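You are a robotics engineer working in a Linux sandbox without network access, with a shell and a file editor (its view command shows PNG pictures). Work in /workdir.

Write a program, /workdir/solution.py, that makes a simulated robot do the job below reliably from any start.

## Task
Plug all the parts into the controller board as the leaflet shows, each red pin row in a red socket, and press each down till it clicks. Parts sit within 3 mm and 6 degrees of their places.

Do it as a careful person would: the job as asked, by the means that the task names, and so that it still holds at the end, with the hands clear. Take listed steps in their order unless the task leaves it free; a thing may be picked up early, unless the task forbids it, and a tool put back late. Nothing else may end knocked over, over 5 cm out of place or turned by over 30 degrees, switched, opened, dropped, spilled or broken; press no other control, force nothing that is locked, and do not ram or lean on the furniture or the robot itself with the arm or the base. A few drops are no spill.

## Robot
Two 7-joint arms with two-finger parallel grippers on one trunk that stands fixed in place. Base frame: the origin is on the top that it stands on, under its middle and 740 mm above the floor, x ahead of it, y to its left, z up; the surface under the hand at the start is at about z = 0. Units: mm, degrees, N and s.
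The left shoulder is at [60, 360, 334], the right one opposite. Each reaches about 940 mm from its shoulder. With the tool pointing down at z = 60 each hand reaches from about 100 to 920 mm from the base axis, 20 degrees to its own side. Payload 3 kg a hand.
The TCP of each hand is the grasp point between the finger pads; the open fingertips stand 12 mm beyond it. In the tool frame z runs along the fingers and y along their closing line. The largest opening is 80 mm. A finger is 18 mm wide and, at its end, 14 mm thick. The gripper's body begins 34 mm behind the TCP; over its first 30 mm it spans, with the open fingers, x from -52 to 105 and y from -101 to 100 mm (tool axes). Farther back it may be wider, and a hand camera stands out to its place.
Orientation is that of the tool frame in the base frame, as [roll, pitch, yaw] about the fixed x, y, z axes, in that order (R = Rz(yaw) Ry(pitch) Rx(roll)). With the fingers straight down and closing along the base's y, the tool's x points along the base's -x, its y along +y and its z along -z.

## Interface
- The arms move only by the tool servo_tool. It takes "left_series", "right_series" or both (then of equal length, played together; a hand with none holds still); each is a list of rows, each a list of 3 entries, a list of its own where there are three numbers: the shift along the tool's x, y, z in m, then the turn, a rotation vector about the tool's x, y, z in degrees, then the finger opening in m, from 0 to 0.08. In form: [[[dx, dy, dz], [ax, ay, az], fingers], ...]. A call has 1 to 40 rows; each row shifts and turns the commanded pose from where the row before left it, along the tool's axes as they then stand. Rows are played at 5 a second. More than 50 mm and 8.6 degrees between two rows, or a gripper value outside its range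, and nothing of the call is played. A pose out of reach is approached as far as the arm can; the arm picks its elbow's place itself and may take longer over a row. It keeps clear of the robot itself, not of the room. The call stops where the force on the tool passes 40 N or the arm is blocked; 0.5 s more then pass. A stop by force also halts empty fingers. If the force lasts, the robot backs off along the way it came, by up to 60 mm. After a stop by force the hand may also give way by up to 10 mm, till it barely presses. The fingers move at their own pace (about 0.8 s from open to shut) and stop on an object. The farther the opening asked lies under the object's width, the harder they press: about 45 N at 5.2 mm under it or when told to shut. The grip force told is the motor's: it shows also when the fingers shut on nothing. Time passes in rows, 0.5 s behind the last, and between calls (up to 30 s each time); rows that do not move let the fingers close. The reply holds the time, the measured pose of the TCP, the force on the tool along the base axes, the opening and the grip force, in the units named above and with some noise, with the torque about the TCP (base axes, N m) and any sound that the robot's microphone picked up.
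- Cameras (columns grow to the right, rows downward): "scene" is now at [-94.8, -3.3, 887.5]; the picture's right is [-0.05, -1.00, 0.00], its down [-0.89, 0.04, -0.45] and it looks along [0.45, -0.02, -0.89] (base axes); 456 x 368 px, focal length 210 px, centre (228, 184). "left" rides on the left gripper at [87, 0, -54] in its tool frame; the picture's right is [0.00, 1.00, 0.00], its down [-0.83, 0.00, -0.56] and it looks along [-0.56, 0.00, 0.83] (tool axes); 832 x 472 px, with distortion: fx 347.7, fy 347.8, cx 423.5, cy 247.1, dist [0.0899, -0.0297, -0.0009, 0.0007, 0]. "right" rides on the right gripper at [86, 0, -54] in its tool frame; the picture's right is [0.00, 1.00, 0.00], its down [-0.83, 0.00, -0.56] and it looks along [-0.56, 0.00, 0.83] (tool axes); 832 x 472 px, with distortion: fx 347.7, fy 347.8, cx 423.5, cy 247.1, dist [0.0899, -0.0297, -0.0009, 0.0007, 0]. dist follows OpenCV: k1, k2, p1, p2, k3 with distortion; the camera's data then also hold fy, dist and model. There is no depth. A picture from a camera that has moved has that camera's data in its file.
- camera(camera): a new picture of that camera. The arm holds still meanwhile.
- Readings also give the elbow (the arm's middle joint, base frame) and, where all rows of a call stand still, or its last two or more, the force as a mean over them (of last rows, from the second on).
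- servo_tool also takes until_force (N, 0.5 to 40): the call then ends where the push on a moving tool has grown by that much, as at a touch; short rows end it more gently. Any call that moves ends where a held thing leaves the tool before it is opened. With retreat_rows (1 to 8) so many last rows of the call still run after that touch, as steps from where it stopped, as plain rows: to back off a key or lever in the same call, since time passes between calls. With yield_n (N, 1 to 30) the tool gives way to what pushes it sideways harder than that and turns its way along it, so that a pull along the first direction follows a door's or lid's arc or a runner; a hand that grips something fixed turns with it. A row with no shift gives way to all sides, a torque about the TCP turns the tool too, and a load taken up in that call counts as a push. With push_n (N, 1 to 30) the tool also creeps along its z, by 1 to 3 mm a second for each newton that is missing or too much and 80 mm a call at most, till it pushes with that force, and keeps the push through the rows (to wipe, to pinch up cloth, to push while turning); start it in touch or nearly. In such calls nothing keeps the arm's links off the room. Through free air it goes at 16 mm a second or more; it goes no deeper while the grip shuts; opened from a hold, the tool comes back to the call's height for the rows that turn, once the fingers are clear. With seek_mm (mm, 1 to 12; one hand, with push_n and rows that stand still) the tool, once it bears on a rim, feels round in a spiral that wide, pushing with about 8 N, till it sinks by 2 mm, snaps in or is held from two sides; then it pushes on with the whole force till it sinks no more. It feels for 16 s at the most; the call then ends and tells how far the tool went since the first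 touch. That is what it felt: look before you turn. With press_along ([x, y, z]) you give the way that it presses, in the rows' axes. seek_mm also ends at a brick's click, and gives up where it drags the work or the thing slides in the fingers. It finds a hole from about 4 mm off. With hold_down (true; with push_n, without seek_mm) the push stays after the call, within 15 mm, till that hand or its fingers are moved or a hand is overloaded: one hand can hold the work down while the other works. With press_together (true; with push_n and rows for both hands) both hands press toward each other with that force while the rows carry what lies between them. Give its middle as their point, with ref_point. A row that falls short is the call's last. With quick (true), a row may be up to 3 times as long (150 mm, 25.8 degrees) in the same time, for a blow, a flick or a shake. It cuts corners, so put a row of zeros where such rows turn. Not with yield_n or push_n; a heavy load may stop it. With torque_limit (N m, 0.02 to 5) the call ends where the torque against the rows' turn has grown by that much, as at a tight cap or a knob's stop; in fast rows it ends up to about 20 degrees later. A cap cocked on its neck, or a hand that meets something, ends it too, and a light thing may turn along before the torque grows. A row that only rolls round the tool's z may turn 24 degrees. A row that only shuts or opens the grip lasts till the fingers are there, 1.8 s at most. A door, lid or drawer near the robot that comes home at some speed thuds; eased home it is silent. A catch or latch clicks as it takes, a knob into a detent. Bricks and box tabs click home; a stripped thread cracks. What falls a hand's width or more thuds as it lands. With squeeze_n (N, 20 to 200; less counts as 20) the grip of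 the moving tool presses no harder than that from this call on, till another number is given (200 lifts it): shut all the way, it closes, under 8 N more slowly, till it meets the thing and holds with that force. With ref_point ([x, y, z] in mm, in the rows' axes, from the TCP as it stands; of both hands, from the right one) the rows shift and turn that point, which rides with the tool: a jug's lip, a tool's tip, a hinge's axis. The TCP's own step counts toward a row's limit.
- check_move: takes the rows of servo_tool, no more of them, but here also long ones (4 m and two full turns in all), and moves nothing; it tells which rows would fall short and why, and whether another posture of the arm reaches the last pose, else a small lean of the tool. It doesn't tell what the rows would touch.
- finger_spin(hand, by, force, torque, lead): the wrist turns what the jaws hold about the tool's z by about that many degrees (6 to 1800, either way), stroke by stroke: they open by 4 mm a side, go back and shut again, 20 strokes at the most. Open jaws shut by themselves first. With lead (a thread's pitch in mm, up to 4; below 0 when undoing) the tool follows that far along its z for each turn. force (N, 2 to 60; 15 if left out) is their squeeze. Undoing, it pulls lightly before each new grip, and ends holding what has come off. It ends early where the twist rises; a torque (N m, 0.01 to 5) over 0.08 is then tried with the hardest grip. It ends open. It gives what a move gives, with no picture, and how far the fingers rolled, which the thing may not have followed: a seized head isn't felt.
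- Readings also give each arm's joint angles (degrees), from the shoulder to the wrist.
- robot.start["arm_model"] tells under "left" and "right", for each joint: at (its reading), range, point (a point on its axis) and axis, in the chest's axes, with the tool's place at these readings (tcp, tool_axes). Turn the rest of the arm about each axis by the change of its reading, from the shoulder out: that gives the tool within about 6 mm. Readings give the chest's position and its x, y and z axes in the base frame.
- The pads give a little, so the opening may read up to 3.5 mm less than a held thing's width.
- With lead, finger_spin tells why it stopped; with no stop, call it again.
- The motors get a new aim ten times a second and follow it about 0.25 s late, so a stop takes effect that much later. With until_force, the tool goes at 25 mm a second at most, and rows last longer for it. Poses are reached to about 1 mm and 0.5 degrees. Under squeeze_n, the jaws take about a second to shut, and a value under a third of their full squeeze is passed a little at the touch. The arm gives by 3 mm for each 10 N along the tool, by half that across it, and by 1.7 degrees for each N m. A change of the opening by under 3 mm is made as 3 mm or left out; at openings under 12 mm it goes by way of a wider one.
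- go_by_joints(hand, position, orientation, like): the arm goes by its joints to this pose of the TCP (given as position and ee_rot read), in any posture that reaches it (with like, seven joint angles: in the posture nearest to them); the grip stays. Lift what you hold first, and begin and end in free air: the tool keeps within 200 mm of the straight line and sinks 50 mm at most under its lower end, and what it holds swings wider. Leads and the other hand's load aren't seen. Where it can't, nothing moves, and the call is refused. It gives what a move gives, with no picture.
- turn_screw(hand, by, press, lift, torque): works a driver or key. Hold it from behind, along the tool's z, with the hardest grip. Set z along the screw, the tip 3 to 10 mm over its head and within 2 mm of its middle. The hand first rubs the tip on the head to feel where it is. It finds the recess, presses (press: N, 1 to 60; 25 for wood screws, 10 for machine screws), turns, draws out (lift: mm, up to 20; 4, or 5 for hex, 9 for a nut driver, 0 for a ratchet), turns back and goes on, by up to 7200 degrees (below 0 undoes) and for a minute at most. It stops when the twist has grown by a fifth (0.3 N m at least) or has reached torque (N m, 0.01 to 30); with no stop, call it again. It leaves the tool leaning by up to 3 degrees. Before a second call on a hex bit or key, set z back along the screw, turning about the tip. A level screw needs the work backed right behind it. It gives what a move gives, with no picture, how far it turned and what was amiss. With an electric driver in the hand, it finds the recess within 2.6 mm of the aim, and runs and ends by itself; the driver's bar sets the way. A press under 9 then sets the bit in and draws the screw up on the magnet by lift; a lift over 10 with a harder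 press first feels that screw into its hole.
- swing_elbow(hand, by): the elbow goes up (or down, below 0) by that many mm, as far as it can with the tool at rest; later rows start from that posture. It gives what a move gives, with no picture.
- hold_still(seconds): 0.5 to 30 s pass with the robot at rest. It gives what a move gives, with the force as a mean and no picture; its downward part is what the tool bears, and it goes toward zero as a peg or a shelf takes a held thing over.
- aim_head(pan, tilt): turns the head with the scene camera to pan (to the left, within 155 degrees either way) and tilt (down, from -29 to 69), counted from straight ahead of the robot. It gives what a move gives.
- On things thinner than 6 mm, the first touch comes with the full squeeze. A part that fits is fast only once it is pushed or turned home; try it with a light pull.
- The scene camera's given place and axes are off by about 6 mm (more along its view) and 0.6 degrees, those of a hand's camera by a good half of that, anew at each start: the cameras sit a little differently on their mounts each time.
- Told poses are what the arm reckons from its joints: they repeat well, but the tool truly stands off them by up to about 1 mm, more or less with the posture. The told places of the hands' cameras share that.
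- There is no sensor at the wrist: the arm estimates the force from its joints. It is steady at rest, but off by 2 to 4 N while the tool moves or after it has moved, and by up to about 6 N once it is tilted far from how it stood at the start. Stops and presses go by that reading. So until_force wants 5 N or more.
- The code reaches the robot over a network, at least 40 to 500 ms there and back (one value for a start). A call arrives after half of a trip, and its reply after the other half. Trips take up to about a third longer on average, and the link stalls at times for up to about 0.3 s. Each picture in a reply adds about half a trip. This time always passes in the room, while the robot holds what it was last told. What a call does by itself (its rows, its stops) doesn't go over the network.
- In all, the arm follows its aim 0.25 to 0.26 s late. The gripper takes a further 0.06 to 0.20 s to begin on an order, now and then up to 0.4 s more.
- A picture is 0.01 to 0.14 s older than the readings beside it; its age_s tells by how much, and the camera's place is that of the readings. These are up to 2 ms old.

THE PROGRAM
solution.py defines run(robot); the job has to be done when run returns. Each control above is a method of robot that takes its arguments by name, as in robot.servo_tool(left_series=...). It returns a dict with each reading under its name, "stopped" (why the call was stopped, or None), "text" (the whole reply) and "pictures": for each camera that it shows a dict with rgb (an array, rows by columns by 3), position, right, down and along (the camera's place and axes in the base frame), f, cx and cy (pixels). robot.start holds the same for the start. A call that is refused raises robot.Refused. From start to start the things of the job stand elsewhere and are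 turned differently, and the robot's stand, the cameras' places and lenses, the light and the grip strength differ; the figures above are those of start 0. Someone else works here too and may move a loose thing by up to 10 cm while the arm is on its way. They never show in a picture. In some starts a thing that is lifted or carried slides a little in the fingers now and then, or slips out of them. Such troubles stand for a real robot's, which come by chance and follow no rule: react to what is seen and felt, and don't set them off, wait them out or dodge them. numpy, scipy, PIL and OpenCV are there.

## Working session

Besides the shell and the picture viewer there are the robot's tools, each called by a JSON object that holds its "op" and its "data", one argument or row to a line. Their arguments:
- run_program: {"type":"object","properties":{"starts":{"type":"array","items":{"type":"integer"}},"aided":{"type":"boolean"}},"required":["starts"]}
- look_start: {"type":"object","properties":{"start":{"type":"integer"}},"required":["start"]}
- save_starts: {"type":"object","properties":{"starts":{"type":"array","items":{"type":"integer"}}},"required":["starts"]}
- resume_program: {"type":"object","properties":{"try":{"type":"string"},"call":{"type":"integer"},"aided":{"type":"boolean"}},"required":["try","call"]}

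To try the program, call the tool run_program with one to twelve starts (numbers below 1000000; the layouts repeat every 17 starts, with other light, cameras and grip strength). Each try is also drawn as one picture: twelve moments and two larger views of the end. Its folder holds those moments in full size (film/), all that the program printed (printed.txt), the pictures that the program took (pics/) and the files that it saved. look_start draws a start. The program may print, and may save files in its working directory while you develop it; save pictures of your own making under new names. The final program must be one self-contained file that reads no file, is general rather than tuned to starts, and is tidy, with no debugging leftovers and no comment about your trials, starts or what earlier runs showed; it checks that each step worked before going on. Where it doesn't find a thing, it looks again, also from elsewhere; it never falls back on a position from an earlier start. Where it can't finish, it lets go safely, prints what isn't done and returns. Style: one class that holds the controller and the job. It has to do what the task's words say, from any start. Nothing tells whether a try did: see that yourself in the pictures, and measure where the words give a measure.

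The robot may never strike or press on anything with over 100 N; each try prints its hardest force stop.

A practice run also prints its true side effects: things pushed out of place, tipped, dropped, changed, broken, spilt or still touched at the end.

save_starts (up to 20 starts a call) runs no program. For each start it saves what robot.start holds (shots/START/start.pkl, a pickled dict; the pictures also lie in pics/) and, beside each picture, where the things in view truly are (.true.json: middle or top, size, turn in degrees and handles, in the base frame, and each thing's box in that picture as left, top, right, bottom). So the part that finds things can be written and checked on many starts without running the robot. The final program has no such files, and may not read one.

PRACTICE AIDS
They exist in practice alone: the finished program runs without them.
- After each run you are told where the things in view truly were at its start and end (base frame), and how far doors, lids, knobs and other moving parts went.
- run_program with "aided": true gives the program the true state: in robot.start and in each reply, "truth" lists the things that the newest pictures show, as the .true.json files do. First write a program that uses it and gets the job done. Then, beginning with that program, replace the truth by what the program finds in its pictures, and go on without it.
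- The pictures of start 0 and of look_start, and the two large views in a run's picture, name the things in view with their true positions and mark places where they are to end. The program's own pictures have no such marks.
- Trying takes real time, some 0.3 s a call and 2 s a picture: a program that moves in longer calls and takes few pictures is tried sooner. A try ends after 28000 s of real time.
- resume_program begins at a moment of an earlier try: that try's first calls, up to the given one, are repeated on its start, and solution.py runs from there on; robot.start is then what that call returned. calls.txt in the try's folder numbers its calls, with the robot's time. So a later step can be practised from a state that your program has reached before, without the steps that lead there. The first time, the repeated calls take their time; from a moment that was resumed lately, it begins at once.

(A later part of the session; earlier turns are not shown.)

```bash
cd /workdir && cat src/c_colours.py
```

```text
# ---------------------------------------------------------------------------------------------
# Colours, and the things of the job as sets of coloured boxes
# ---------------------------------------------------------------------------------------------
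# Red, green and blue in even light; gloss; spread of the shading and of the tint; share of side faces
COLOURS = dict(
    table=(190, 169, 134, 0.06, 0.08, 0.007, 0.05), mat=(92, 129, 168, 0.06, 0.08, 0.007, 0.07),
    foam=(207, 162, 171, 0.07, 0.08, 0.007, 0.07), pcb=(27, 104, 61, 0.26, 0.12, 0.024, 0.12),
    ply=(178, 165, 125, 0.17, 0.1, 0.01, 0.15), green=(75, 169, 100, 0.26, 0.15, 0.022, 0.33),
    red=(196, 47, 35, 0.29, 0.12, 0.065, 0.5), blue=(54, 124, 230, 0.28, 0.12, 0.018, 0.33),
    navy=(59, 96, 171, 0.34, 0.13, 0.018, 0.4), purple=(118, 82, 162, 0.29, 0.12, 0.025, 0.4),
    yellow=(222, 189, 53, 0.29, 0.14, 0.016, 0.2), gold=(172, 130, 73, 0.38, 0.15, 0.07, 0.35),
    black=(54, 55, 55, 0.19, 0.2, 0.042, 0.25), slate=(121, 125, 129, 0.26, 0.13, 0.013, 0.4),
    metal=(172, 179, 185, 0.42, 0.24, 0.016, 0.25), white=(238, 236, 233, 0.25, 0.13, 0.01, 0.55),
    mauve=(90, 76, 87, 0.06, 0.2, 0.045, 0))
COLOUR = {name: k for k, name in enumerate([*COLOURS, "any", "foreign"])}
ANY = COLOUR["any"]
FLANKS = np.array([COLOUR[dict(mat="slate", foam="mauve").get(name, name)] for name in COLOUR])
PAINTS = np.array(list(COLOURS.values()), np.float32)[:, :3] / 255
TONE_BINS = (90, 72, 28)
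TONE_STEP = np.array([0.03, 0.03, 0.15], np.float32)


def tone_bins(rgb):
    """Each pixel's cell in a table over two measures of tint and one of brightness."""
    grey = np.maximum(rgb.mean(-1, keepdims=True), 0)
    tint = rgb @ np.array([[0.7071, 0.4082], [-0.7071, 0.4082], [0, -0.8165]], np.float32) / (grey + 0.04)
    cells = (np.concatenate([tint + 1.2, np.log(grey + 0.02) + 3.6], -1) / TONE_STEP).astype(int)
    return np.ravel_multi_index(np.moveaxis(cells, -1, 0), TONE_BINS, mode="clip")


@cache
def likeness_table():
    """How likely each colour is to show each tone: with glare, in shade, or tinted by the ground."""
    random, count, rows = np.random.default_rng(0), 200000, []
    for paint, (*_, gloss, shading, stray, sides) in zip(PAINTS, COLOURS.values()):
        side, ground = random.random((count, 1)) < sides, PAINTS[random.integers(0, 4, count)]
        tint = (ground / ground.mean(1, keepdims=True)) ** (side * random.random((count, 1)) * (len(rows) > 2))
        light = np.exp(shading * random.laplace(size=(count, 1)) - side * random.random((count, 1))
                       + stray * random.laplace(size=(count, 3)))
        rgb = (paint ** 2.2 + gloss ** 2.2 * random.exponential(size=(count, 1)) ** 1.5) ** (1 / 2.2) * light * tint
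        counts = np.bincount(tone_bins(rgb), minlength=np.prod(TONE_BINS)).reshape(TONE_BINS)
        rows.append(gaussian_filter(counts / (count * TONE_STEP.prod()), 0.5 + 8 * stray, output=np.float32).ravel())
    return np.log(np.array(rows + [np.max(rows, 0) / 2, np.ones_like(rows[0])]) + np.float32(0.005))


# Heights over the table
MAT, FOAM, PCB, SEAT, SHAFT = 10.0, 19.0, 23.6, 32.0, 43.4


def row(count, pitch=2.54):
    return (np.arange(count) - (count - 1) / 2) * pitch


def shaped(boxes, colour=ANY, group=None):
    points = corners(boxes).reshape(-1, 3)
    palette, tint = np.unique(np.broadcast_to(colour, len(boxes)), return_inverse=True)
    return Record(boxes=boxes, colour=palette[tint], palette=palette, tint=tint, glimpses={},
                  group=np.arange(len(boxes)) if group is None else group,
                  middle=(points.min(0) + points.max(0)) / 2, size=np.ptp(points, axis=0))


def shape_of(*pieces):
    """Each piece: colour, (length, width) or a diameter, the x's and y's of its copies, bottom, top."""
    boxes, colour, group = [], [], []
    for k, (name, size, xs, ys, bottom, top) in enumerate(pieces):
        turns = np.arange(0, 180, 22.5 if size > 10 else 45) if np.isscalar(size) else [0]
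        if np.isscalar(size):
            size = size * np.array([np.cos(np.pi / 2 / len(turns)), np.sin(np.pi / 2 / len(turns))])
        for x, y, a in grid(np.atleast_1d(xs), np.atleast_1d(ys), turns):
            boxes.append(box((x, y, (bottom + top) / 2), (*size, top - bottom), turn("z", a)))
            colour.append(COLOUR[name])
            group.append(k)
    return shaped(np.array(boxes), np.array(colour), np.array(group))


def blocks(*pieces):
    return shape_of(*[("any", *piece) for piece in pieces]).boxes


def joined(*shapes):
    """One shape made of (pose, shape) pairs."""
    first = np.cumsum([0] + [shape.group.max() + 1 for _, shape in shapes])
    return shaped(np.vstack([placed(T, shape.boxes) for T, shape in shapes]),
                  np.concatenate([shape.colour for _, shape in shapes]),
                  np.concatenate([shape.group + k for (_, shape), k in zip(shapes, first)]))


def swollen(boxes, mm):
    return boxes + np.array([0, 0, 0, 0, mm])[:, None]


def pin_rows(count, red, black, pieces):
    """The pieces of a red and a black row with their middles at the given places, as pieces(...) makes them."""
    out = []
    for colour, (x, y) in (("red", red), ("black", black)):
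        if red[1] == black[1]:
            out += pieces(colour, lambda across, more: (across, count * 2.54 + more), x, y, x, y + row(count))
        else:
            out += pieces(colour, lambda across, more: (count * 2.54 + more, across), x, y, x + row(count), y)
    return out


def header(colour, size, x, y, xs, ys):
    stripe = [("red", size(2.9, 0), x, y, 3.6, 4.35)] * (colour == "red")
    return [(colour, size(2.54, 0), x, y, 0, 2.6), ("gold", (0.8, 0.8), xs, ys, -5.8, 4.7), *stripe]


def socket_strip(colour, size, x, y, xs, ys):
    return [(colour, size(5.4, 2.8), x, y, PCB, SEAT), ("black", (2, 2), xs, ys, SEAT - 1, SEAT + 0.02)]


def socket_block(colour, inner, size, slot, xs, ys):
    return [(colour, size, xs, ys, PCB, SEAT - 0.1), (inner, slot, xs, ys, SEAT - 1, SEAT - 0.08)]


def finger_pads(opening):
    return shape_of(*[piece for side in (-1, 1) for piece in (
        ("black", (18.2, 8.35), -0.2, side * (opening / 2 + 4.9), -5.45, 9.0),
        ("metal", (18.1, 5.1), -0.2, side * (opening / 2 + 11.65), -5.45, 9.3))])


def part_kind(name, symmetry, body, pins, *pieces):
    """A kind of part, about the middle of the face that comes to lie on its socket; pins point down."""
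    return Record(name=name, shape=shape_of(*pieces), hull=blocks(*body, *pins), solid=len(blocks(*body)),
                  pins=bool(pins), entry=-pins[-1][3] if pins else SHAFT - SEAT, rests=None, faces=None,
                  twins=pose(turn("z", np.arange(0, 360, 360 / symmetry))))


def fuse_kind(colour):
    return part_kind(colour + " fuse", 2, [((4.4, 18.4), 0, 0, 0, 10.2), ((5.5, 19), 0, 0, 10.2, 12.4)],
                     [((0.8, 14.4), 0, 0, -6.5, 0)], (colour, (3.7, 18.2), 0, 0, 0, 10.2),
                     (colour, (5.1, 18.8), 0, 0, 10.2, 12.4), ("metal", (0.7, 5), 0, row(2, 9.2), -6.5, 0))


def plug_kind(name, poles):
    return part_kind(name, 2, [((5 * poles, 13), 0, 0, 0, 13.3)], [((5 * poles - 2, 5.8), 0, 0, -7, 0)],
                     ("green", (5 * poles - 0.1, 12.7), 0, 0, 0, 12.7), ("green", (5 * poles - 2, 5.6), 0, 0, -7, 0),
                     ("black", (3, 12.8), row(poles, 5), 0, 2.8, 6.8), ("metal", 3.6, row(poles, 5), 0, 12, 13.5))


DRIVER = part_kind(
    "stepper driver", 1, [((15.3, 20.4), 0, 0, 0, 4.3), ((9.2, 12), 0, 0, 4.3, 16.2)],
    [((0.8, 18.6), row(2, 12.7), 0, -6, 0)],
    ("purple", (15.1, 20.4), 0, 0, 2.6, 4.2), *pin_rows(8, (-6.35, 0), (6.35, 0), header),
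    ("metal", (9.4, 12), 0, 0, 4.7, 7.4), ("metal", (1.4, 12), row(4, 2.67), 0, 7.4, 16.2))
CARD = part_kind(
    "card reader", 1, [((26, 24), 0, 0, 2.5, 4.2), ((25.4, 20.4), 0, 0, 0, 2.5), ((16, 16), 0, 0, 4.2, 6.5)],
    [((0.8, 18.6), row(2, 22.86), 0, -6, 0)],
    ("yellow", (26, 23.9), 0, 0, 2.6, 4.2), *pin_rows(8, (-11.43, 0), (11.43, 0), header),
    ("metal", (15.9, 16), 0, 0, 4.2, 6.5), ("black", (11, 7), 0, -8, 4.5, 6.2))
PROCESSOR = part_kind(
    "processor", 1, [((44, 18), 0, 0, 2.5, 4.2), ((38.2, 17.8), 0, 0, 0, 2.5), ((41, 11), 1.4, 0, 4.2, 7.5)],
    [((36.4, 0.8), 0, row(2, 15.24), -6, 0)],
    ("navy", (44.1, 17.9), 0, 0, 2.6, 4.2), *pin_rows(15, (0, 7.62), (0, -7.62), header),
    ("metal", (18, 11), -10, 0, 4.2, 7.3), ("black", (6.4, 6.4), 4.9, 0, 4.2, 5.1),
    ("metal", (9, 7.8), 17.3, 0, 4.2, 7.5))
DISPLAY = part_kind(
    "display", 1, [((80, 36), 0, 0, 2.5, 4.2), ((65.2, 26), 0, 0, 4.2, 11.6)],
    [((2.6, 20.4), row(2, 74), 0, 0, 2.5), ((0.8, 18.6), row(2, 74), 0, -6, 0)],
    ("pcb", (79.9, 36), 0, 0, 2.6, 4.2), *pin_rows(8, (-37, 0), (37, 0), header),
    ("black", (66.3, 25.8), 0, 0, 4.2, 11.55), ("blue", (58.8, 16.2), 0, 0, 10.6, 11.6))
RELAY = part_kind(
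    "relay", 2, [((26, 26), 0, 0, 0, 25)], [((0.8, 17.2), row(2, 16), 0, -7, 0)],
    ("slate", (25.6, 25.6), 0, 0, 0, 25.1), ("metal", (0.8, 5.2), row(2, 16), row(2, 11.8), -7.2, 0),
    ("metal", (17.2, 2.6), 0, 0, 24, 25.12))
RED_FUSE, BLUE_FUSE = fuse_kind("red"), fuse_kind("blue")
SHORT_PLUG, LONG_PLUG = plug_kind("short terminal plug", 3), plug_kind("long terminal plug", 6)
KNOB = part_kind("knob", 90, [((19.4, 19.4), 0, 0, 0, 16)], [],
                 ("white", 19.4, 0, 0, 0, 16.1), ("black", 6.5, 0, 0, -0.02, 1))
KINDS = (DISPLAY, RELAY, CARD, PROCESSOR, LONG_PLUG, SHORT_PLUG, DRIVER, KNOB, RED_FUSE, BLUE_FUSE)

# The places on the board, in the order of the leaflet's steps
STEPS = [*[(DRIVER, x, 44) for x in (-80, -45, -10, 25)], (CARD, -14, 5), (PROCESSOR, -68, 5), (DISPLAY, -50, -39),
         (RELAY, 76, 44), (BLUE_FUSE, 50, 5), (RED_FUSE, 22, 5), (SHORT_PLUG, 84, 5), (SHORT_PLUG, 84, -42),
         (LONG_PLUG, 48, -42), (KNOB, 10, -42)]
BOARD = shape_of(
    ("ply", (220, 148), 0, 0, MAT, 16.2), ("pcb", (204, 132), 0, 0, PCB - 1.6, PCB),
    *[piece for x, y, half in [*[(x, y, 6.35) for _, x, y in STEPS[:4]], (-14, 5, 11.43), (-50, -39, 37)]
      for piece in pin_rows(8, (x - half, y), (x + half, y), socket_strip)],
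    *pin_rows(15, (-68, 12.62), (-68, -2.62), socket_strip),
    *socket_block("black", "black", (6.9, 22.8), (3.5, 19.8), 76 + row(2, 16), 44),
    *socket_block("red", "black", (7.5, 20.8), (2.8, 16.5), 22, 5),
    *socket_block("blue", "black", (7.5, 20.8), (2.8, 16.5), 50, 5),
    *socket_block("green", "pcb", (19.4, 12.2), (14.8, 7.6), 84, (5, -42)),
    *socket_block("green", "pcb", (34.6, 12.2), (30, 7.6), 48, -42),
    ("metal", (11.7, 11.7), 10, -42, PCB, 31.6), ("metal", 5.9, 10, -42, 31.6, SHAFT))
SOCKETS = shaped(BOARD.boxes[2:], BOARD.colour[2:], BOARD.group[2:])
BOARD_HULL = np.vstack([blocks(((204, 132), 0, 0, MAT, PCB)), BOARD.boxes[BOARD.boxes[:, 4, 2] > 3]])
TRAY = shape_of(("mat", (610, 250), 0, 0, 0, MAT), ("foam", (137, 220), row(2, 445), 0, MAT, FOAM),
                ("metal", (132, 5), 0, row(2, 157), MAT, 16), ("metal", (5, 90), row(2, 229), 0, MAT, 16))
TABLE = shape_of(("table", (4000, 4000), 0, 0, -400, 0))
LEAFLET = np.vstack([placed(pose(turn("x", -27)), blocks(((420, 4), 0, 2, 0, 297))),
                     blocks(((420, 190), 0, 100, 0, 6), ((420, 90), 0, 150, 0, 200))])
LEAFLET_FOOT = joined((pose(turn("x", -27)), shape_of(("foreign", (420, 1), 0, 0.5, 0, 40))),
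                      (np.eye(4), shape_of(("table", (470, 22), 0, -11, -1, 0),
                                           ("table", (25, 18), row(2, 445), 9, -1, 0))))
NOTHING = shape_of(("any", (1, 1), 0, 0, -2001, -2000))
UNKNOWN_ROOM = blocks(((4000, 4000), 0, 0, -400, 290))
FENCES = blocks(((3000, 100), 0, 435, 0, 1200), ((100, 3000), -730, 0, 0, 1200))
```

```bash
cd /workdir && cat src/d_vision.py
```

```text
# ---------------------------------------------------------------------------------------------
# Seeing: a shape is drawn as a camera would see it and moved until drawing and picture agree
# ---------------------------------------------------------------------------------------------
def told_pose(picture):
    u, _, v = np.linalg.svd(np.array([picture["right"], picture["down"], picture["along"]]).T)
    return pose(u @ v, picture["position"])


def read_lens(picture):
    """A camera's matrix, its distortion and the ray of each of its pixels."""
    height, width = picture["rgb"].shape[:2]
    K = np.array([[picture["f"], 0, picture["cx"]], [0, picture.get("fy", picture["f"]), picture["cy"]], [0, 0, 1]])
    dist = np.array(picture.get("dist", np.zeros(5)), float)
    flat = cv2.undistortPointsIter(grid(range(height), range(width))[:, None, ::-1].copy(), K, dist, None, None,
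                                   (cv2.TERM_CRITERIA_COUNT, 20, 0)).reshape(height, width, 2)
    return Record(K=K, dist=dist, size=np.array([width, height]), light=np.zeros(3, np.float32),
                  rays=np.dstack([flat, np.ones((height, width))]).astype(np.float32))


def project(view, points):
    """Pixels (..., 2) of points in the base frame."""
    local = (points - view.pose[:3, 3].astype(points.dtype)) @ view.pose[:3, :3].astype(points.dtype)
    depth = np.maximum(local[..., 2], 1)
    x, y = local[..., 0] / depth, local[..., 1] / depth
    (k1, k2, p1, p2, k3), K = view.lens.dist.tolist(), view.lens.K.tolist()
    r = np.minimum(x * x + y * y, 2.2)
    radial = 1 + r * (k1 + r * (k2 + r * k3))
    return np.stack([(x * radial + 2 * p1 * x * y + p2 * (r + 2 * x * x)) * K[0][0] + K[0][2],
                     (y * radial + p1 * (r + 2 * y * y) + 2 * p2 * x * y) * K[1][1] + K[1][2]], -1)


def blur(image, sigma):
    return cv2.GaussianBlur(image, (0, 0), sigma, borderType=cv2.BORDER_REPLICATE) if sigma else image


def spread(image, weight, sigma):
    """The image's local mean over the weighted pixels."""
    return (blur(image * weight[..., None], sigma) + 1e-4 * image) / (blur(weight, sigma) + 1e-4)[..., None]


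def patch_of(view, low, high, scale, around, fine):
    """A piece of a picture, with `fine` rays to a pixel's side and the known things `around` drawn into it."""
    j, i = np.meshgrid(*(np.arange(n * fine, dtype=np.float32) for n in high - low))
    slant = lambda k: ((k % fine + 0.5) / fine - 0.5) / fine
    u, v = (j + 0.5) / fine - 0.5 + slant(i), (i + 0.5) / fine - 0.5 - slant(j)
    rays = cv2.remap(view.lens.rays, u + int(low[0]), v + int(low[1]), cv2.INTER_LINEAR,
                     borderMode=cv2.BORDER_REPLICATE)
    window = np.s_[low[1]:high[1], low[0]:high[0]]
    patch = Record(view=view, low=low, fine=fine, window=window, image=view.image[window], rays=rays,
                   scale=scale, tones=None, layers={})
    around = joined((np.eye(4), around), (np.eye(4), view.robot))
    patch.hidden, face = draw(patch, around.boxes)
    colours = np.where(face >= 0, around.colour[face // 3], ANY)
    patch.expected = np.where(face % 3 == 2, colours, FLANKS[colours])
    return patch


def whole_picture(view, around):
    return patch_of(view, np.zeros(2, int), view.lens.size, view.lens.K[0, 0] / view.pose[2, 3], around, 1)


def cut(view, points, border, around, fine=2):
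    """The piece of a picture that shows some points and a border (mm) round them, or None."""
    points = points.reshape(-1, 3)
    pixels = project(view, points)
    scale = view.lens.K[0, 0] / max((points.mean(0) - view.pose[:3, 3]) @ view.pose[:3, 2], 50)
    border = 4 + border * scale
    low = np.maximum(pixels.min(0) - border, 0).astype(int)
    high = np.minimum(pixels.max(0) + border + 1, view.lens.size).astype(int)
    return None if (high - low < 8).any() else patch_of(view, low, high, scale, around, fine)


def cuts(views, points, border, around, fine=2):
    return [patch for patch in (cut(view, points, border, around, fine) for view in views) if patch]


def draw(patch, boxes):
    """The depth along each ray and the face that it meets: 3 x the box's index + the axis, or -1."""
    view, shape = patch.view, patch.rays.shape[:2]
    depth, face = np.full(shape, np.inf, np.float32), np.full(shape, -1, np.int32)
    points = corners(boxes)
    ahead = (points - view.pose[:3, 3]) @ view.pose[:3, 2]
    pixels = (project(view, points) - patch.low + 0.5) * patch.fine
    pad = 2 + 0.03 * np.ptp(pixels, axis=1).max(-1, keepdims=True) + 1e4 * (ahead.min(1, keepdims=True) < 5)
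    low, high = (np.clip(p, 0, shape[::-1]).astype(int) for p in (pixels.min(1) - pad, pixels.max(1) + pad))
    axes = (boxes[:, :3] @ view.pose[:3, :3]).astype(np.float32)
    eye = np.einsum("nij,nj->ni", boxes[:, :3], view.pose[:3, 3] - boxes[:, 3]).astype(np.float32)
    half = boxes[:, 4].astype(np.float32)
    for k in np.nonzero((high > low).all(1) & (ahead.max(1) > 5))[0]:
        window = np.s_[low[k, 1]:high[k, 1], low[k, 0]:high[k, 0]]
        rays = patch.rays[window]
        slope = 1 / (axes[k] @ rays.reshape(-1, 3).T + np.float32(1e-9)).reshape((3,) + rays.shape[:2])
        middle, reach = -eye[k, :, None, None] * slope, half[k, :, None, None] * np.abs(slope)
        enter = middle - reach
        t = enter.max(0)
        hit = (t < (middle + reach).min(0)) & (t < depth[window]) & (t > 5)
        np.copyto(depth[window], t, where=hit)
        np.copyto(face[window], 3 * k + (enter[1] == t) + 2 * ((enter[2] == t) & (enter[1] != t)), where=hit)
    return depth, face


def paint(patch, shape, T):
    """Draw a shape with each kind of face in the colour that the picture shows there."""
    size, fine = patch.image.shape[1::-1], patch.fine
    shrink = lambda a: cv2.resize(a.astype(np.float32), size, interpolation=cv2.INTER_AREA)
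    grow = lambda a: cv2.resize(a, None, fx=fine, fy=fine, interpolation=cv2.INTER_NEAREST)
    depth, face = draw(patch, placed(T, shape.boxes))
    covered = (patch.hidden < depth - 1) & (face >= 0)
    label = np.where((face >= 0) & ~covered, shape.group[face // 3] * 3 + face % 3 + 1, 0)
    cover = shrink(label > 0)
    behind = spread(patch.image, (blur(cover, 1.0) < 0.1).astype(np.float32), 2.0)
    count, flat = np.maximum(np.bincount(label.ravel()), 1), label.ravel()
    colours, drawn = np.zeros((len(count), 3), np.float32), 0
    for _ in range(3):
        miss = grow(patch.image - drawn).reshape(-1, 3)
        colours += np.stack([np.bincount(flat, c) for c in miss.T], -1) / count[:, None]
        colours[0] = 0
        drawn = blur(shrink(colours.take(label, 0)) + behind * (1 - cover)[..., None], 0.8)
    front = shrink(cv2.erode(np.where(label > 0, depth, 1e4), np.ones((4 * fine + 1,) * 2, np.uint8)))
    foreign = np.where(patch.expected == ANY, patch.hidden, np.inf)
    near = foreign.reshape(size[1], fine, size[0], fine).min((1, 3)) < front
    usable = (front < 2e3) & (blur(near.astype(np.float32) * (front < 2e3), 1.0) < 0.05)
    return Record(drawn=drawn, front=front, usable=usable, cover=cover, label=label, face=face, colours=colours)


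def pull(patch, shape, T, smear):
    """The normal equations for a small move of the shape in its own frame."""
    view, art = patch.view, paint(patch, shape, T)
    drawn, use = blur(art.drawn, smear), art.usable
    miss = blur(patch.image, smear) - drawn
    miss -= spread(miss, use.astype(np.float32), 3 + 2 * smear)
    slope = np.stack(np.gradient(drawn, axis=(1, 0)), -1)[use]
    rays, front = view.lens.rays[patch.window][use], art.front[use][:, None]
    to_camera = inverse(view.pose) @ T
    points = carry(inverse(to_camera), rays * front)
    flow = np.stack([to_camera[k, :3] - rays[:, k:k + 1] * to_camera[2, :3] for k in (0, 1)], 1)
    flow *= view.lens.K[0, 0] / front[..., None]
    J = slope @ np.concatenate([flow, np.cross(points[:, None], flow)], -1)
    miss = miss[use]
    tolerance = 0.02 + 0.6 * np.linalg.norm(slope, axis=(1, 2))
    weight = 1 / (tolerance ** 2 + (miss ** 2).sum(1))
    weighted = (J * weight[:, None, None]).reshape(-1, 6)
    return weighted.T @ J.reshape(-1, 6), -weighted.T @ miss.ravel()


def align(shape, patches, T, mm, degrees, axes=np.eye(3), smears=(1, 0.5, 0.5, 0, 0), expected=None):
    """Refine a shape's pose by its edges; mm and degrees tell how far off the expected pose may be."""
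    expected = T if expected is None else expected
    into = axes.T @ expected[:3, :3]
    A = np.block([[into, -into @ np.cross(np.eye(3), shape.middle)], [np.zeros((3, 3)), into]])
    A = A * (5 / np.r_[np.broadcast_to(mm, 3), np.radians(np.broadcast_to(degrees, 3))])[:, None]
    for smear in smears:
        H, g = A.T @ A, -A.T @ A @ untwist(inverse(expected) @ T)
        for patch in patches:
            h, pulled = pull(patch, shape, T, smear)
            H, g = H + h, g + pulled
        step = 1.25 * np.linalg.solve(H, g)
        T = T @ twist(step / max(1, np.linalg.norm(step[:3]) / 2.5, np.linalg.norm(step[3:]) / 0.15))
    return T


def even_light(patch, expected):
    """The patch's picture with the light's tint and the shadows taken out, as told by the ground."""
    plain, lens, clipped = expected <= COLOUR["foam"], patch.view.lens, patch.image > 0.97
    paints = PAINTS[expected * plain] + 0.02
    gain = np.log((patch.image + 0.02) / paints)
    gain += clipped * np.clip(gain[..., 1:2] + lens.light - lens.light[1] - gain, 0, 0.12)
    fits = plain & (np.ptp(gain - lens.light, axis=-1) < 0.35)
    usual = np.median(gain[fits], 0) if fits.sum() > 300 else lens.light
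    if fits.sum() > 30000:
        lens.light = usual
    gain -= usual
    weight = (plain & (np.ptp(gain, axis=-1) < 0.15) & (np.abs(gain.mean(-1)) < 0.9)).astype(np.float32)
    small = cv2.resize(np.dstack([gain * weight[..., None], weight]), None, fx=0.25, fy=0.25,
                       interpolation=cv2.INTER_AREA)
    small = cv2.resize(blur(small, max(1, 1.5 * patch.scale)), expected.shape[::-1])
    light = np.exp(usual + small[..., :3] / (small[..., 3:] + 0.01))
    return np.maximum((patch.image + 0.02) / light, paints * clipped) - 0.02


def evidence(patch, colours, smear=0.0):
    """For each of the colours and each pixel, how much likelier that colour is than what should be there."""
    likeness = likeness_table()
    if patch.tones is None:
        expected = patch.expected[::patch.fine, ::patch.fine]
        reach = np.ones((2 * int(0.8 * patch.scale + 1.5) + 1,) * 2, np.uint8)
        patch.tones = tone_bins(even_light(patch, expected))
        patch.usual = np.full(expected.shape, -2.3, np.float32)
        for k in np.unique(expected):
            usual = likeness[k].take(patch.tones)
            if k == COLOUR["foam"]:
                usual = np.maximum(usual, likeness[COLOUR["black"]].take(patch.tones) - 2)
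            near = cv2.dilate((expected == k).astype(np.uint8), reach) > 0
            np.maximum(patch.usual, usual, out=patch.usual, where=near)
    key = (tuple(colours), smear)
    if key not in patch.layers:
        patch.layers[key] = np.array([blur(np.clip(likeness[k].take(patch.tones) - patch.usual, -3, 3),
                                           smear * patch.scale) for k in colours])
    return patch.layers[key]


WAYS = sphere_points(240)


def point_count(shape):
    return 120 if shape.size.max() < 100 else 1200


def glimpse(shape, way):
    """Evenly spread points of a shape as it looks along one of WAYS: places, colours, area of each."""
    if way not in shape.glimpses:
        count, axes = point_count(shape), facing(WAYS[way])
        flat = corners(shape.boxes).reshape(-1, 3) @ axes
        steps = np.arange(5 * count)[:, None] * [0.7548777, 0.5698403, 0] % 1
        origins = (flat.min(0) + steps * np.ptp(flat, axis=0) - [0, 0, 1]) @ axes.T
        t, which = in_lots(lambda lot: np.stack(first_hit(lot, WAYS[way], shape.boxes), -1), origins, 700).T
        hit = np.nonzero(np.isfinite(t))[0]
        area = len(hit) / len(t) * np.ptp(flat, axis=0)[:2].prod() / count
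        hit = np.resize(hit, count)
        shape.glimpses[way] = ((origins[hit] + t[hit, None] * WAYS[way]).astype(np.float32),
                               shape.tint[which[hit].astype(int)], area)
    return shape.glimpses[way]


def glimpses(shape, view, T):
    """For each of the poses T, the points of the shape that the camera sees, their colours and area."""
    toward = np.einsum("ni,nij->nj", carry(T, shape.middle[None])[:, 0] - view.pose[:3, 3], T[:, :3, :3])
    ways, index = np.unique((toward @ WAYS.T).argmax(1), return_inverse=True)
    points, colours, area = (np.array(v)[index] for v in zip(*(glimpse(shape, way) for way in ways)))
    return carry(T.astype(np.float32), points), colours, area


def sighted(patch, points):
    """The rows and columns of points in a patch, and which of the points are in sight."""
    view, (height, width) = patch.view, patch.image.shape[:2]
    u, v = np.moveaxis(np.rint(project(view, points) - patch.low).astype(int), -1, 0)
    depth = (points - view.pose[:3, 3]) @ view.pose[:3, 2]
    inside = (u >= 0) & (v >= 0) & (u < width) & (v < height) & (depth > 20)
    u, v = u * inside, v * inside
    return v, u, inside & (depth < patch.hidden[v * patch.fine, u * patch.fine] + 1.5)


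def rate(shape, patches, T, smear):
    """A quick score for each of many poses: the evidence under the shape's points, times their area."""
    def score(patch, poses):
        points, colours, area = glimpses(shape, patch.view, poses)
        v, u, seen = sighted(patch, points)
        return (evidence(patch, shape.palette, smear)[colours, v, u] * seen).sum(1) * area

    return in_lots(lambda poses: sum(score(patch, poses) for patch in patches), T, 150000 // point_count(shape))


def climb(shape, patches, T, mm, degrees, smears, axes=np.eye(3), tries=40):
    """Improve each of the poses by ever smaller random steps along and about the axes; the best come first."""
    random = np.random.default_rng(0)
    steps = np.r_[np.broadcast_to(mm, 3), np.radians(np.broadcast_to(degrees, 3))]
    for k, smear in enumerate(smears):
        noise = random.normal(size=(len(T), tries, 6)) * steps * 0.65 ** k * (random.random((len(T), tries, 6)) < 0.6)
        noise[:, 0] = 0
        frame = pose(axes, carry(T, shape.middle[None]))
        trials = frame @ twist(noise.reshape(-1, 6)).reshape(len(T), tries, 4, 4) @ inverse(frame) @ T[:, None]
        scores = rate(shape, patches, trials.reshape(-1, 4, 4), smear).reshape(len(T), tries)
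        order = np.argsort(-scores.max(1))
        T = trials[order, scores.argmax(1)[order]]
    return T


def distinct(kind, T, mm, degrees, count):
    """The first few of a part's poses that differ from all before them."""
    kept = []
    while len(T) and len(kept) < count:
        kept.append(T[0])
        off, turned = apart(T[:, None], T[0] @ kind.twins)
        T = T[((off > mm) | (turned > degrees)).all(1)]
    return np.array(kept)


def judge(shape, patches, T):
    """A pose's full score, the mean evidence on the shape, the share of it in sight, and the spill round it."""
    score = area = whole = spill = rim = 1e-6
    for patch in patches:
        layers, fine = evidence(patch, shape.palette), patch.fine
        depth, face = draw(patch, placed(T, shape.boxes))
        v, u = np.nonzero((face >= 0) & (depth < patch.hidden + 1))
        each = 1 / (patch.scale * fine) ** 2
        score += layers[shape.tint[face[v, u] // 3], v // fine, u // fine].sum() * each
        area += len(v) * each
        _, colours, sizes = glimpses(shape, patch.view, T[None])
        whole += sizes[0] * colours.size
        away = cv2.distanceTransform((face[::fine, ::fine] < 0).astype(np.uint8), cv2.DIST_L2, 3)
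        ring = (away > 1.5 + 0.7 * patch.scale) & (away < 1.5 + 3.5 * patch.scale)
        spill += np.maximum(layers[:, ring].max(0), 0).sum()
        rim += ring.sum()
    return Record(pose=T, score=score / len(patches), mean=score / area, seen=area / whole, spill=spill / rim)


def edge_match(shape, patches, T):
    """How much of the pictures' edges a drawing of the shape accounts for: in contrast times mm, and as a share."""
    strength = lambda image: np.linalg.norm(np.gradient(image, axis=(0, 1)), axis=(0, 3))
    before = after = 1e-6
    for patch in patches:
        art, image = paint(patch, shape, T), blur(patch.image, 1.3)
        before += strength(image)[art.usable].sum() / patch.scale
        after += strength(image - blur(art.drawn, 1.3))[art.usable].sum() / patch.scale
    return (before - after) / len(patches), 1 - after / before


TURNS = (facing(sphere_points(90))[:, None] @ turn("z", np.arange(0, 360, 20))).reshape(-1, 3, 3)
HALF_TURNS = pose(np.array([np.eye(3), turn("z", 180), turn("x", 180), turn("y", 180)]))


def about(shape, T, moves):
    """The poses T with the shape moved about its own middle."""
    return (T[..., None, :, :] @ shift(*shape.middle) @ moves @ shift(*-shape.middle)).reshape(-1, 4, 4)


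def middle_of(kind, T):
    return T[..., :3, :3] @ kind.shape.middle + T[..., :3, 3]


def rests(kind):
    """The poses in which a part can lie on a level floor at height 0, with its middle over the origin."""
    if kind.rests is None:
        weight = kind.hull[:, 4].prod(1) @ kind.hull[:, 3] / kind.hull[:, 4].prod(1).sum()
        faces, found = ConvexHull(corners(kind.hull).reshape(-1, 3)).equations, []
        for face in faces:
            foot = weight - (face[:3] @ weight + face[3]) * face[:3]
            if (faces[:, :3] @ foot + faces[:, 3]).max() < 0.02 and all(
                    angle(face[:3] @ kind.twins[:, :3, :3], -T[2, :3]).min() > 4 for T in found):
                rot = facing(-face[:3]).T
                found.append(pose(rot, np.r_[-(rot @ kind.shape.middle)[:2], -face[3]]))
        kind.rests = np.array(found)
    return kind.rests


def floor_heights(points, ground):
    """The height of the ground under points (..., 2)."""
    above = np.concatenate([points, np.full(points.shape[:-1] + (1,), 100.0)], -1)
    return 100 - first_hit(above, -UP, ground)[0]


def grounded(kind, T, ground):
    """The pose raised or lowered a little, so that the part just rests on the ground."""
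    points = corners(placed(T, kind.hull)).reshape(-1, 3)
    gaps = points[:, 2] - floor_heights(points[:, :2], ground)
    gap = gaps[gaps > -2.5].min(initial=9)
    return shift(z=-gap * (gap < 2.5)) @ T


LEVEL, FREE = ((6, 6, 1), (1.5, 1.5, 20)), (6, 20)


def refine(kind, patches, T, doubt, lead=0.0, expected=None):
    """Fit a part's edges. The lead is the evidence that its red row is on the side taken, not the other."""
    smears = np.array([1.8, 1.5, 1.2, 0.8, 0.5, 0.3, 0, 0]) * patches[0].scale
    found = judge(kind.shape, patches, align(kind.shape, patches, T, *doubt, smears=smears, expected=expected))
    if len(kind.twins) == 1:
        flipped = judge(kind.shape, patches, found.pose @ HALF_TURNS[1])
        lead += found.score - flipped.score
        found = found if lead >= 0 else flipped
    found.lead, found.level = abs(lead), doubt is LEVEL
    found.edges, found.share = edge_match(kind.shape, patches, found.pose)
    return found


def alike(kind, T, before):
    """Of a part's poses that look the same, the nearest to an earlier one."""
    twins = T @ kind.twins
    return twins[apart(twins, before)[1].argmin()]


def search_level(kind, patches, spot, ground):
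    """The likeliest poses of a part that lies flat near a spot, or is stuck upright into the foam."""
    shape, T = kind.shape, []
    for floor in np.unique(np.round(floor_heights(spot[:2] + grid((-9, 0, 9), (-9, 0, 9)), ground))):
        T += list(shift(z=floor) @ rests(kind)) + [shift(*-shape.middle[:2], floor)] * int(abs(floor - FOAM) < 2)
    step = shape.size.max() / 8 + 1
    moves = grid((-step, 0, step), (-step, 0, step), np.arange(0, 360, 12))
    T = (pose(turn("z", moves[:, 2]), moves * [1, 1, 0] + [*spot[:2], 0])[:, None] @ np.array(T)).reshape(-1, 4, 4)
    T = distinct(kind, T[np.argsort(-rate(shape, patches, T, 1.5))], 9, 20, 30)
    T = climb(shape, patches, T, (step, step, 0), (0, 0, 7), (1.5, 0.7, 0.7, 0.3, 0.3), tries=24)
    return [refine(kind, patches, start, LEVEL) for start in distinct(kind, T, 4, 25, 3 * min(len(kind.twins), 3))]


def search_free(kind, patches, middles):
    """The likeliest poses, however turned, of a part whose middle lies near one of the given points."""
    shape = kind.shape
    T = (pose(TURNS, np.asarray(middles)[:, None]) @ shift(*-shape.middle)).reshape(-1, 4, 4)
    T = distinct(kind, T[np.argsort(-rate(shape, patches, T, 1.5))[:1500]], 6, 28, 24)
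    T = climb(shape, patches, T, 2 + shape.size.max() / 20, 12, (1.5, 1.5, 0.7, 0.7))
    T = climb(shape, patches, about(shape, distinct(kind, T, 4, 20, 5), HALF_TURNS), 1.5, 7, (0.7, 0.7, 0.3, 0.3))
    return [refine(kind, patches, start, FREE) for start in distinct(kind, T, 3, 20, 3)]


def best_resting(kind, found, ground):
    """The best of the found poses, by the pictures and by whether the ground would carry the part so."""
    score, edges = max(one.score for one in found), max(one.edges for one in found)
    for one in found:
        gaps = box_gaps(placed(one.pose, kind.hull), ground)
        in_foam = one.pose[2, 2] > 0.98 and one.pose[2, 3] > FOAM - 2
        sunk = -gaps[:kind.solid if in_foam else None].min()
        amiss = max(0, sunk - 1.2) + max(0, gaps.min() - 1.2)
        one.worth = (0.3 * one.score / max(score, 100) + 0.7 * one.edges / max(edges, 1)
                     - 0.05 * min(amiss, 8) - 0.05 * (not one.level) + 0.05 * in_foam)
    return max(found, key=lambda one: one.worth)


def search(kind, patches, spot, ground, guesses=()):
    """The likeliest pose of a part that lies near a spot."""
    found = search_level(kind, patches, spot, ground) + [refine(kind, patches, T, FREE) for T in guesses]
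    middles = [spot, middle_of(kind, best_resting(kind, found, ground).pose) + 2 * UP]
    return best_resting(kind, found + search_free(kind, patches, middles), ground)
```

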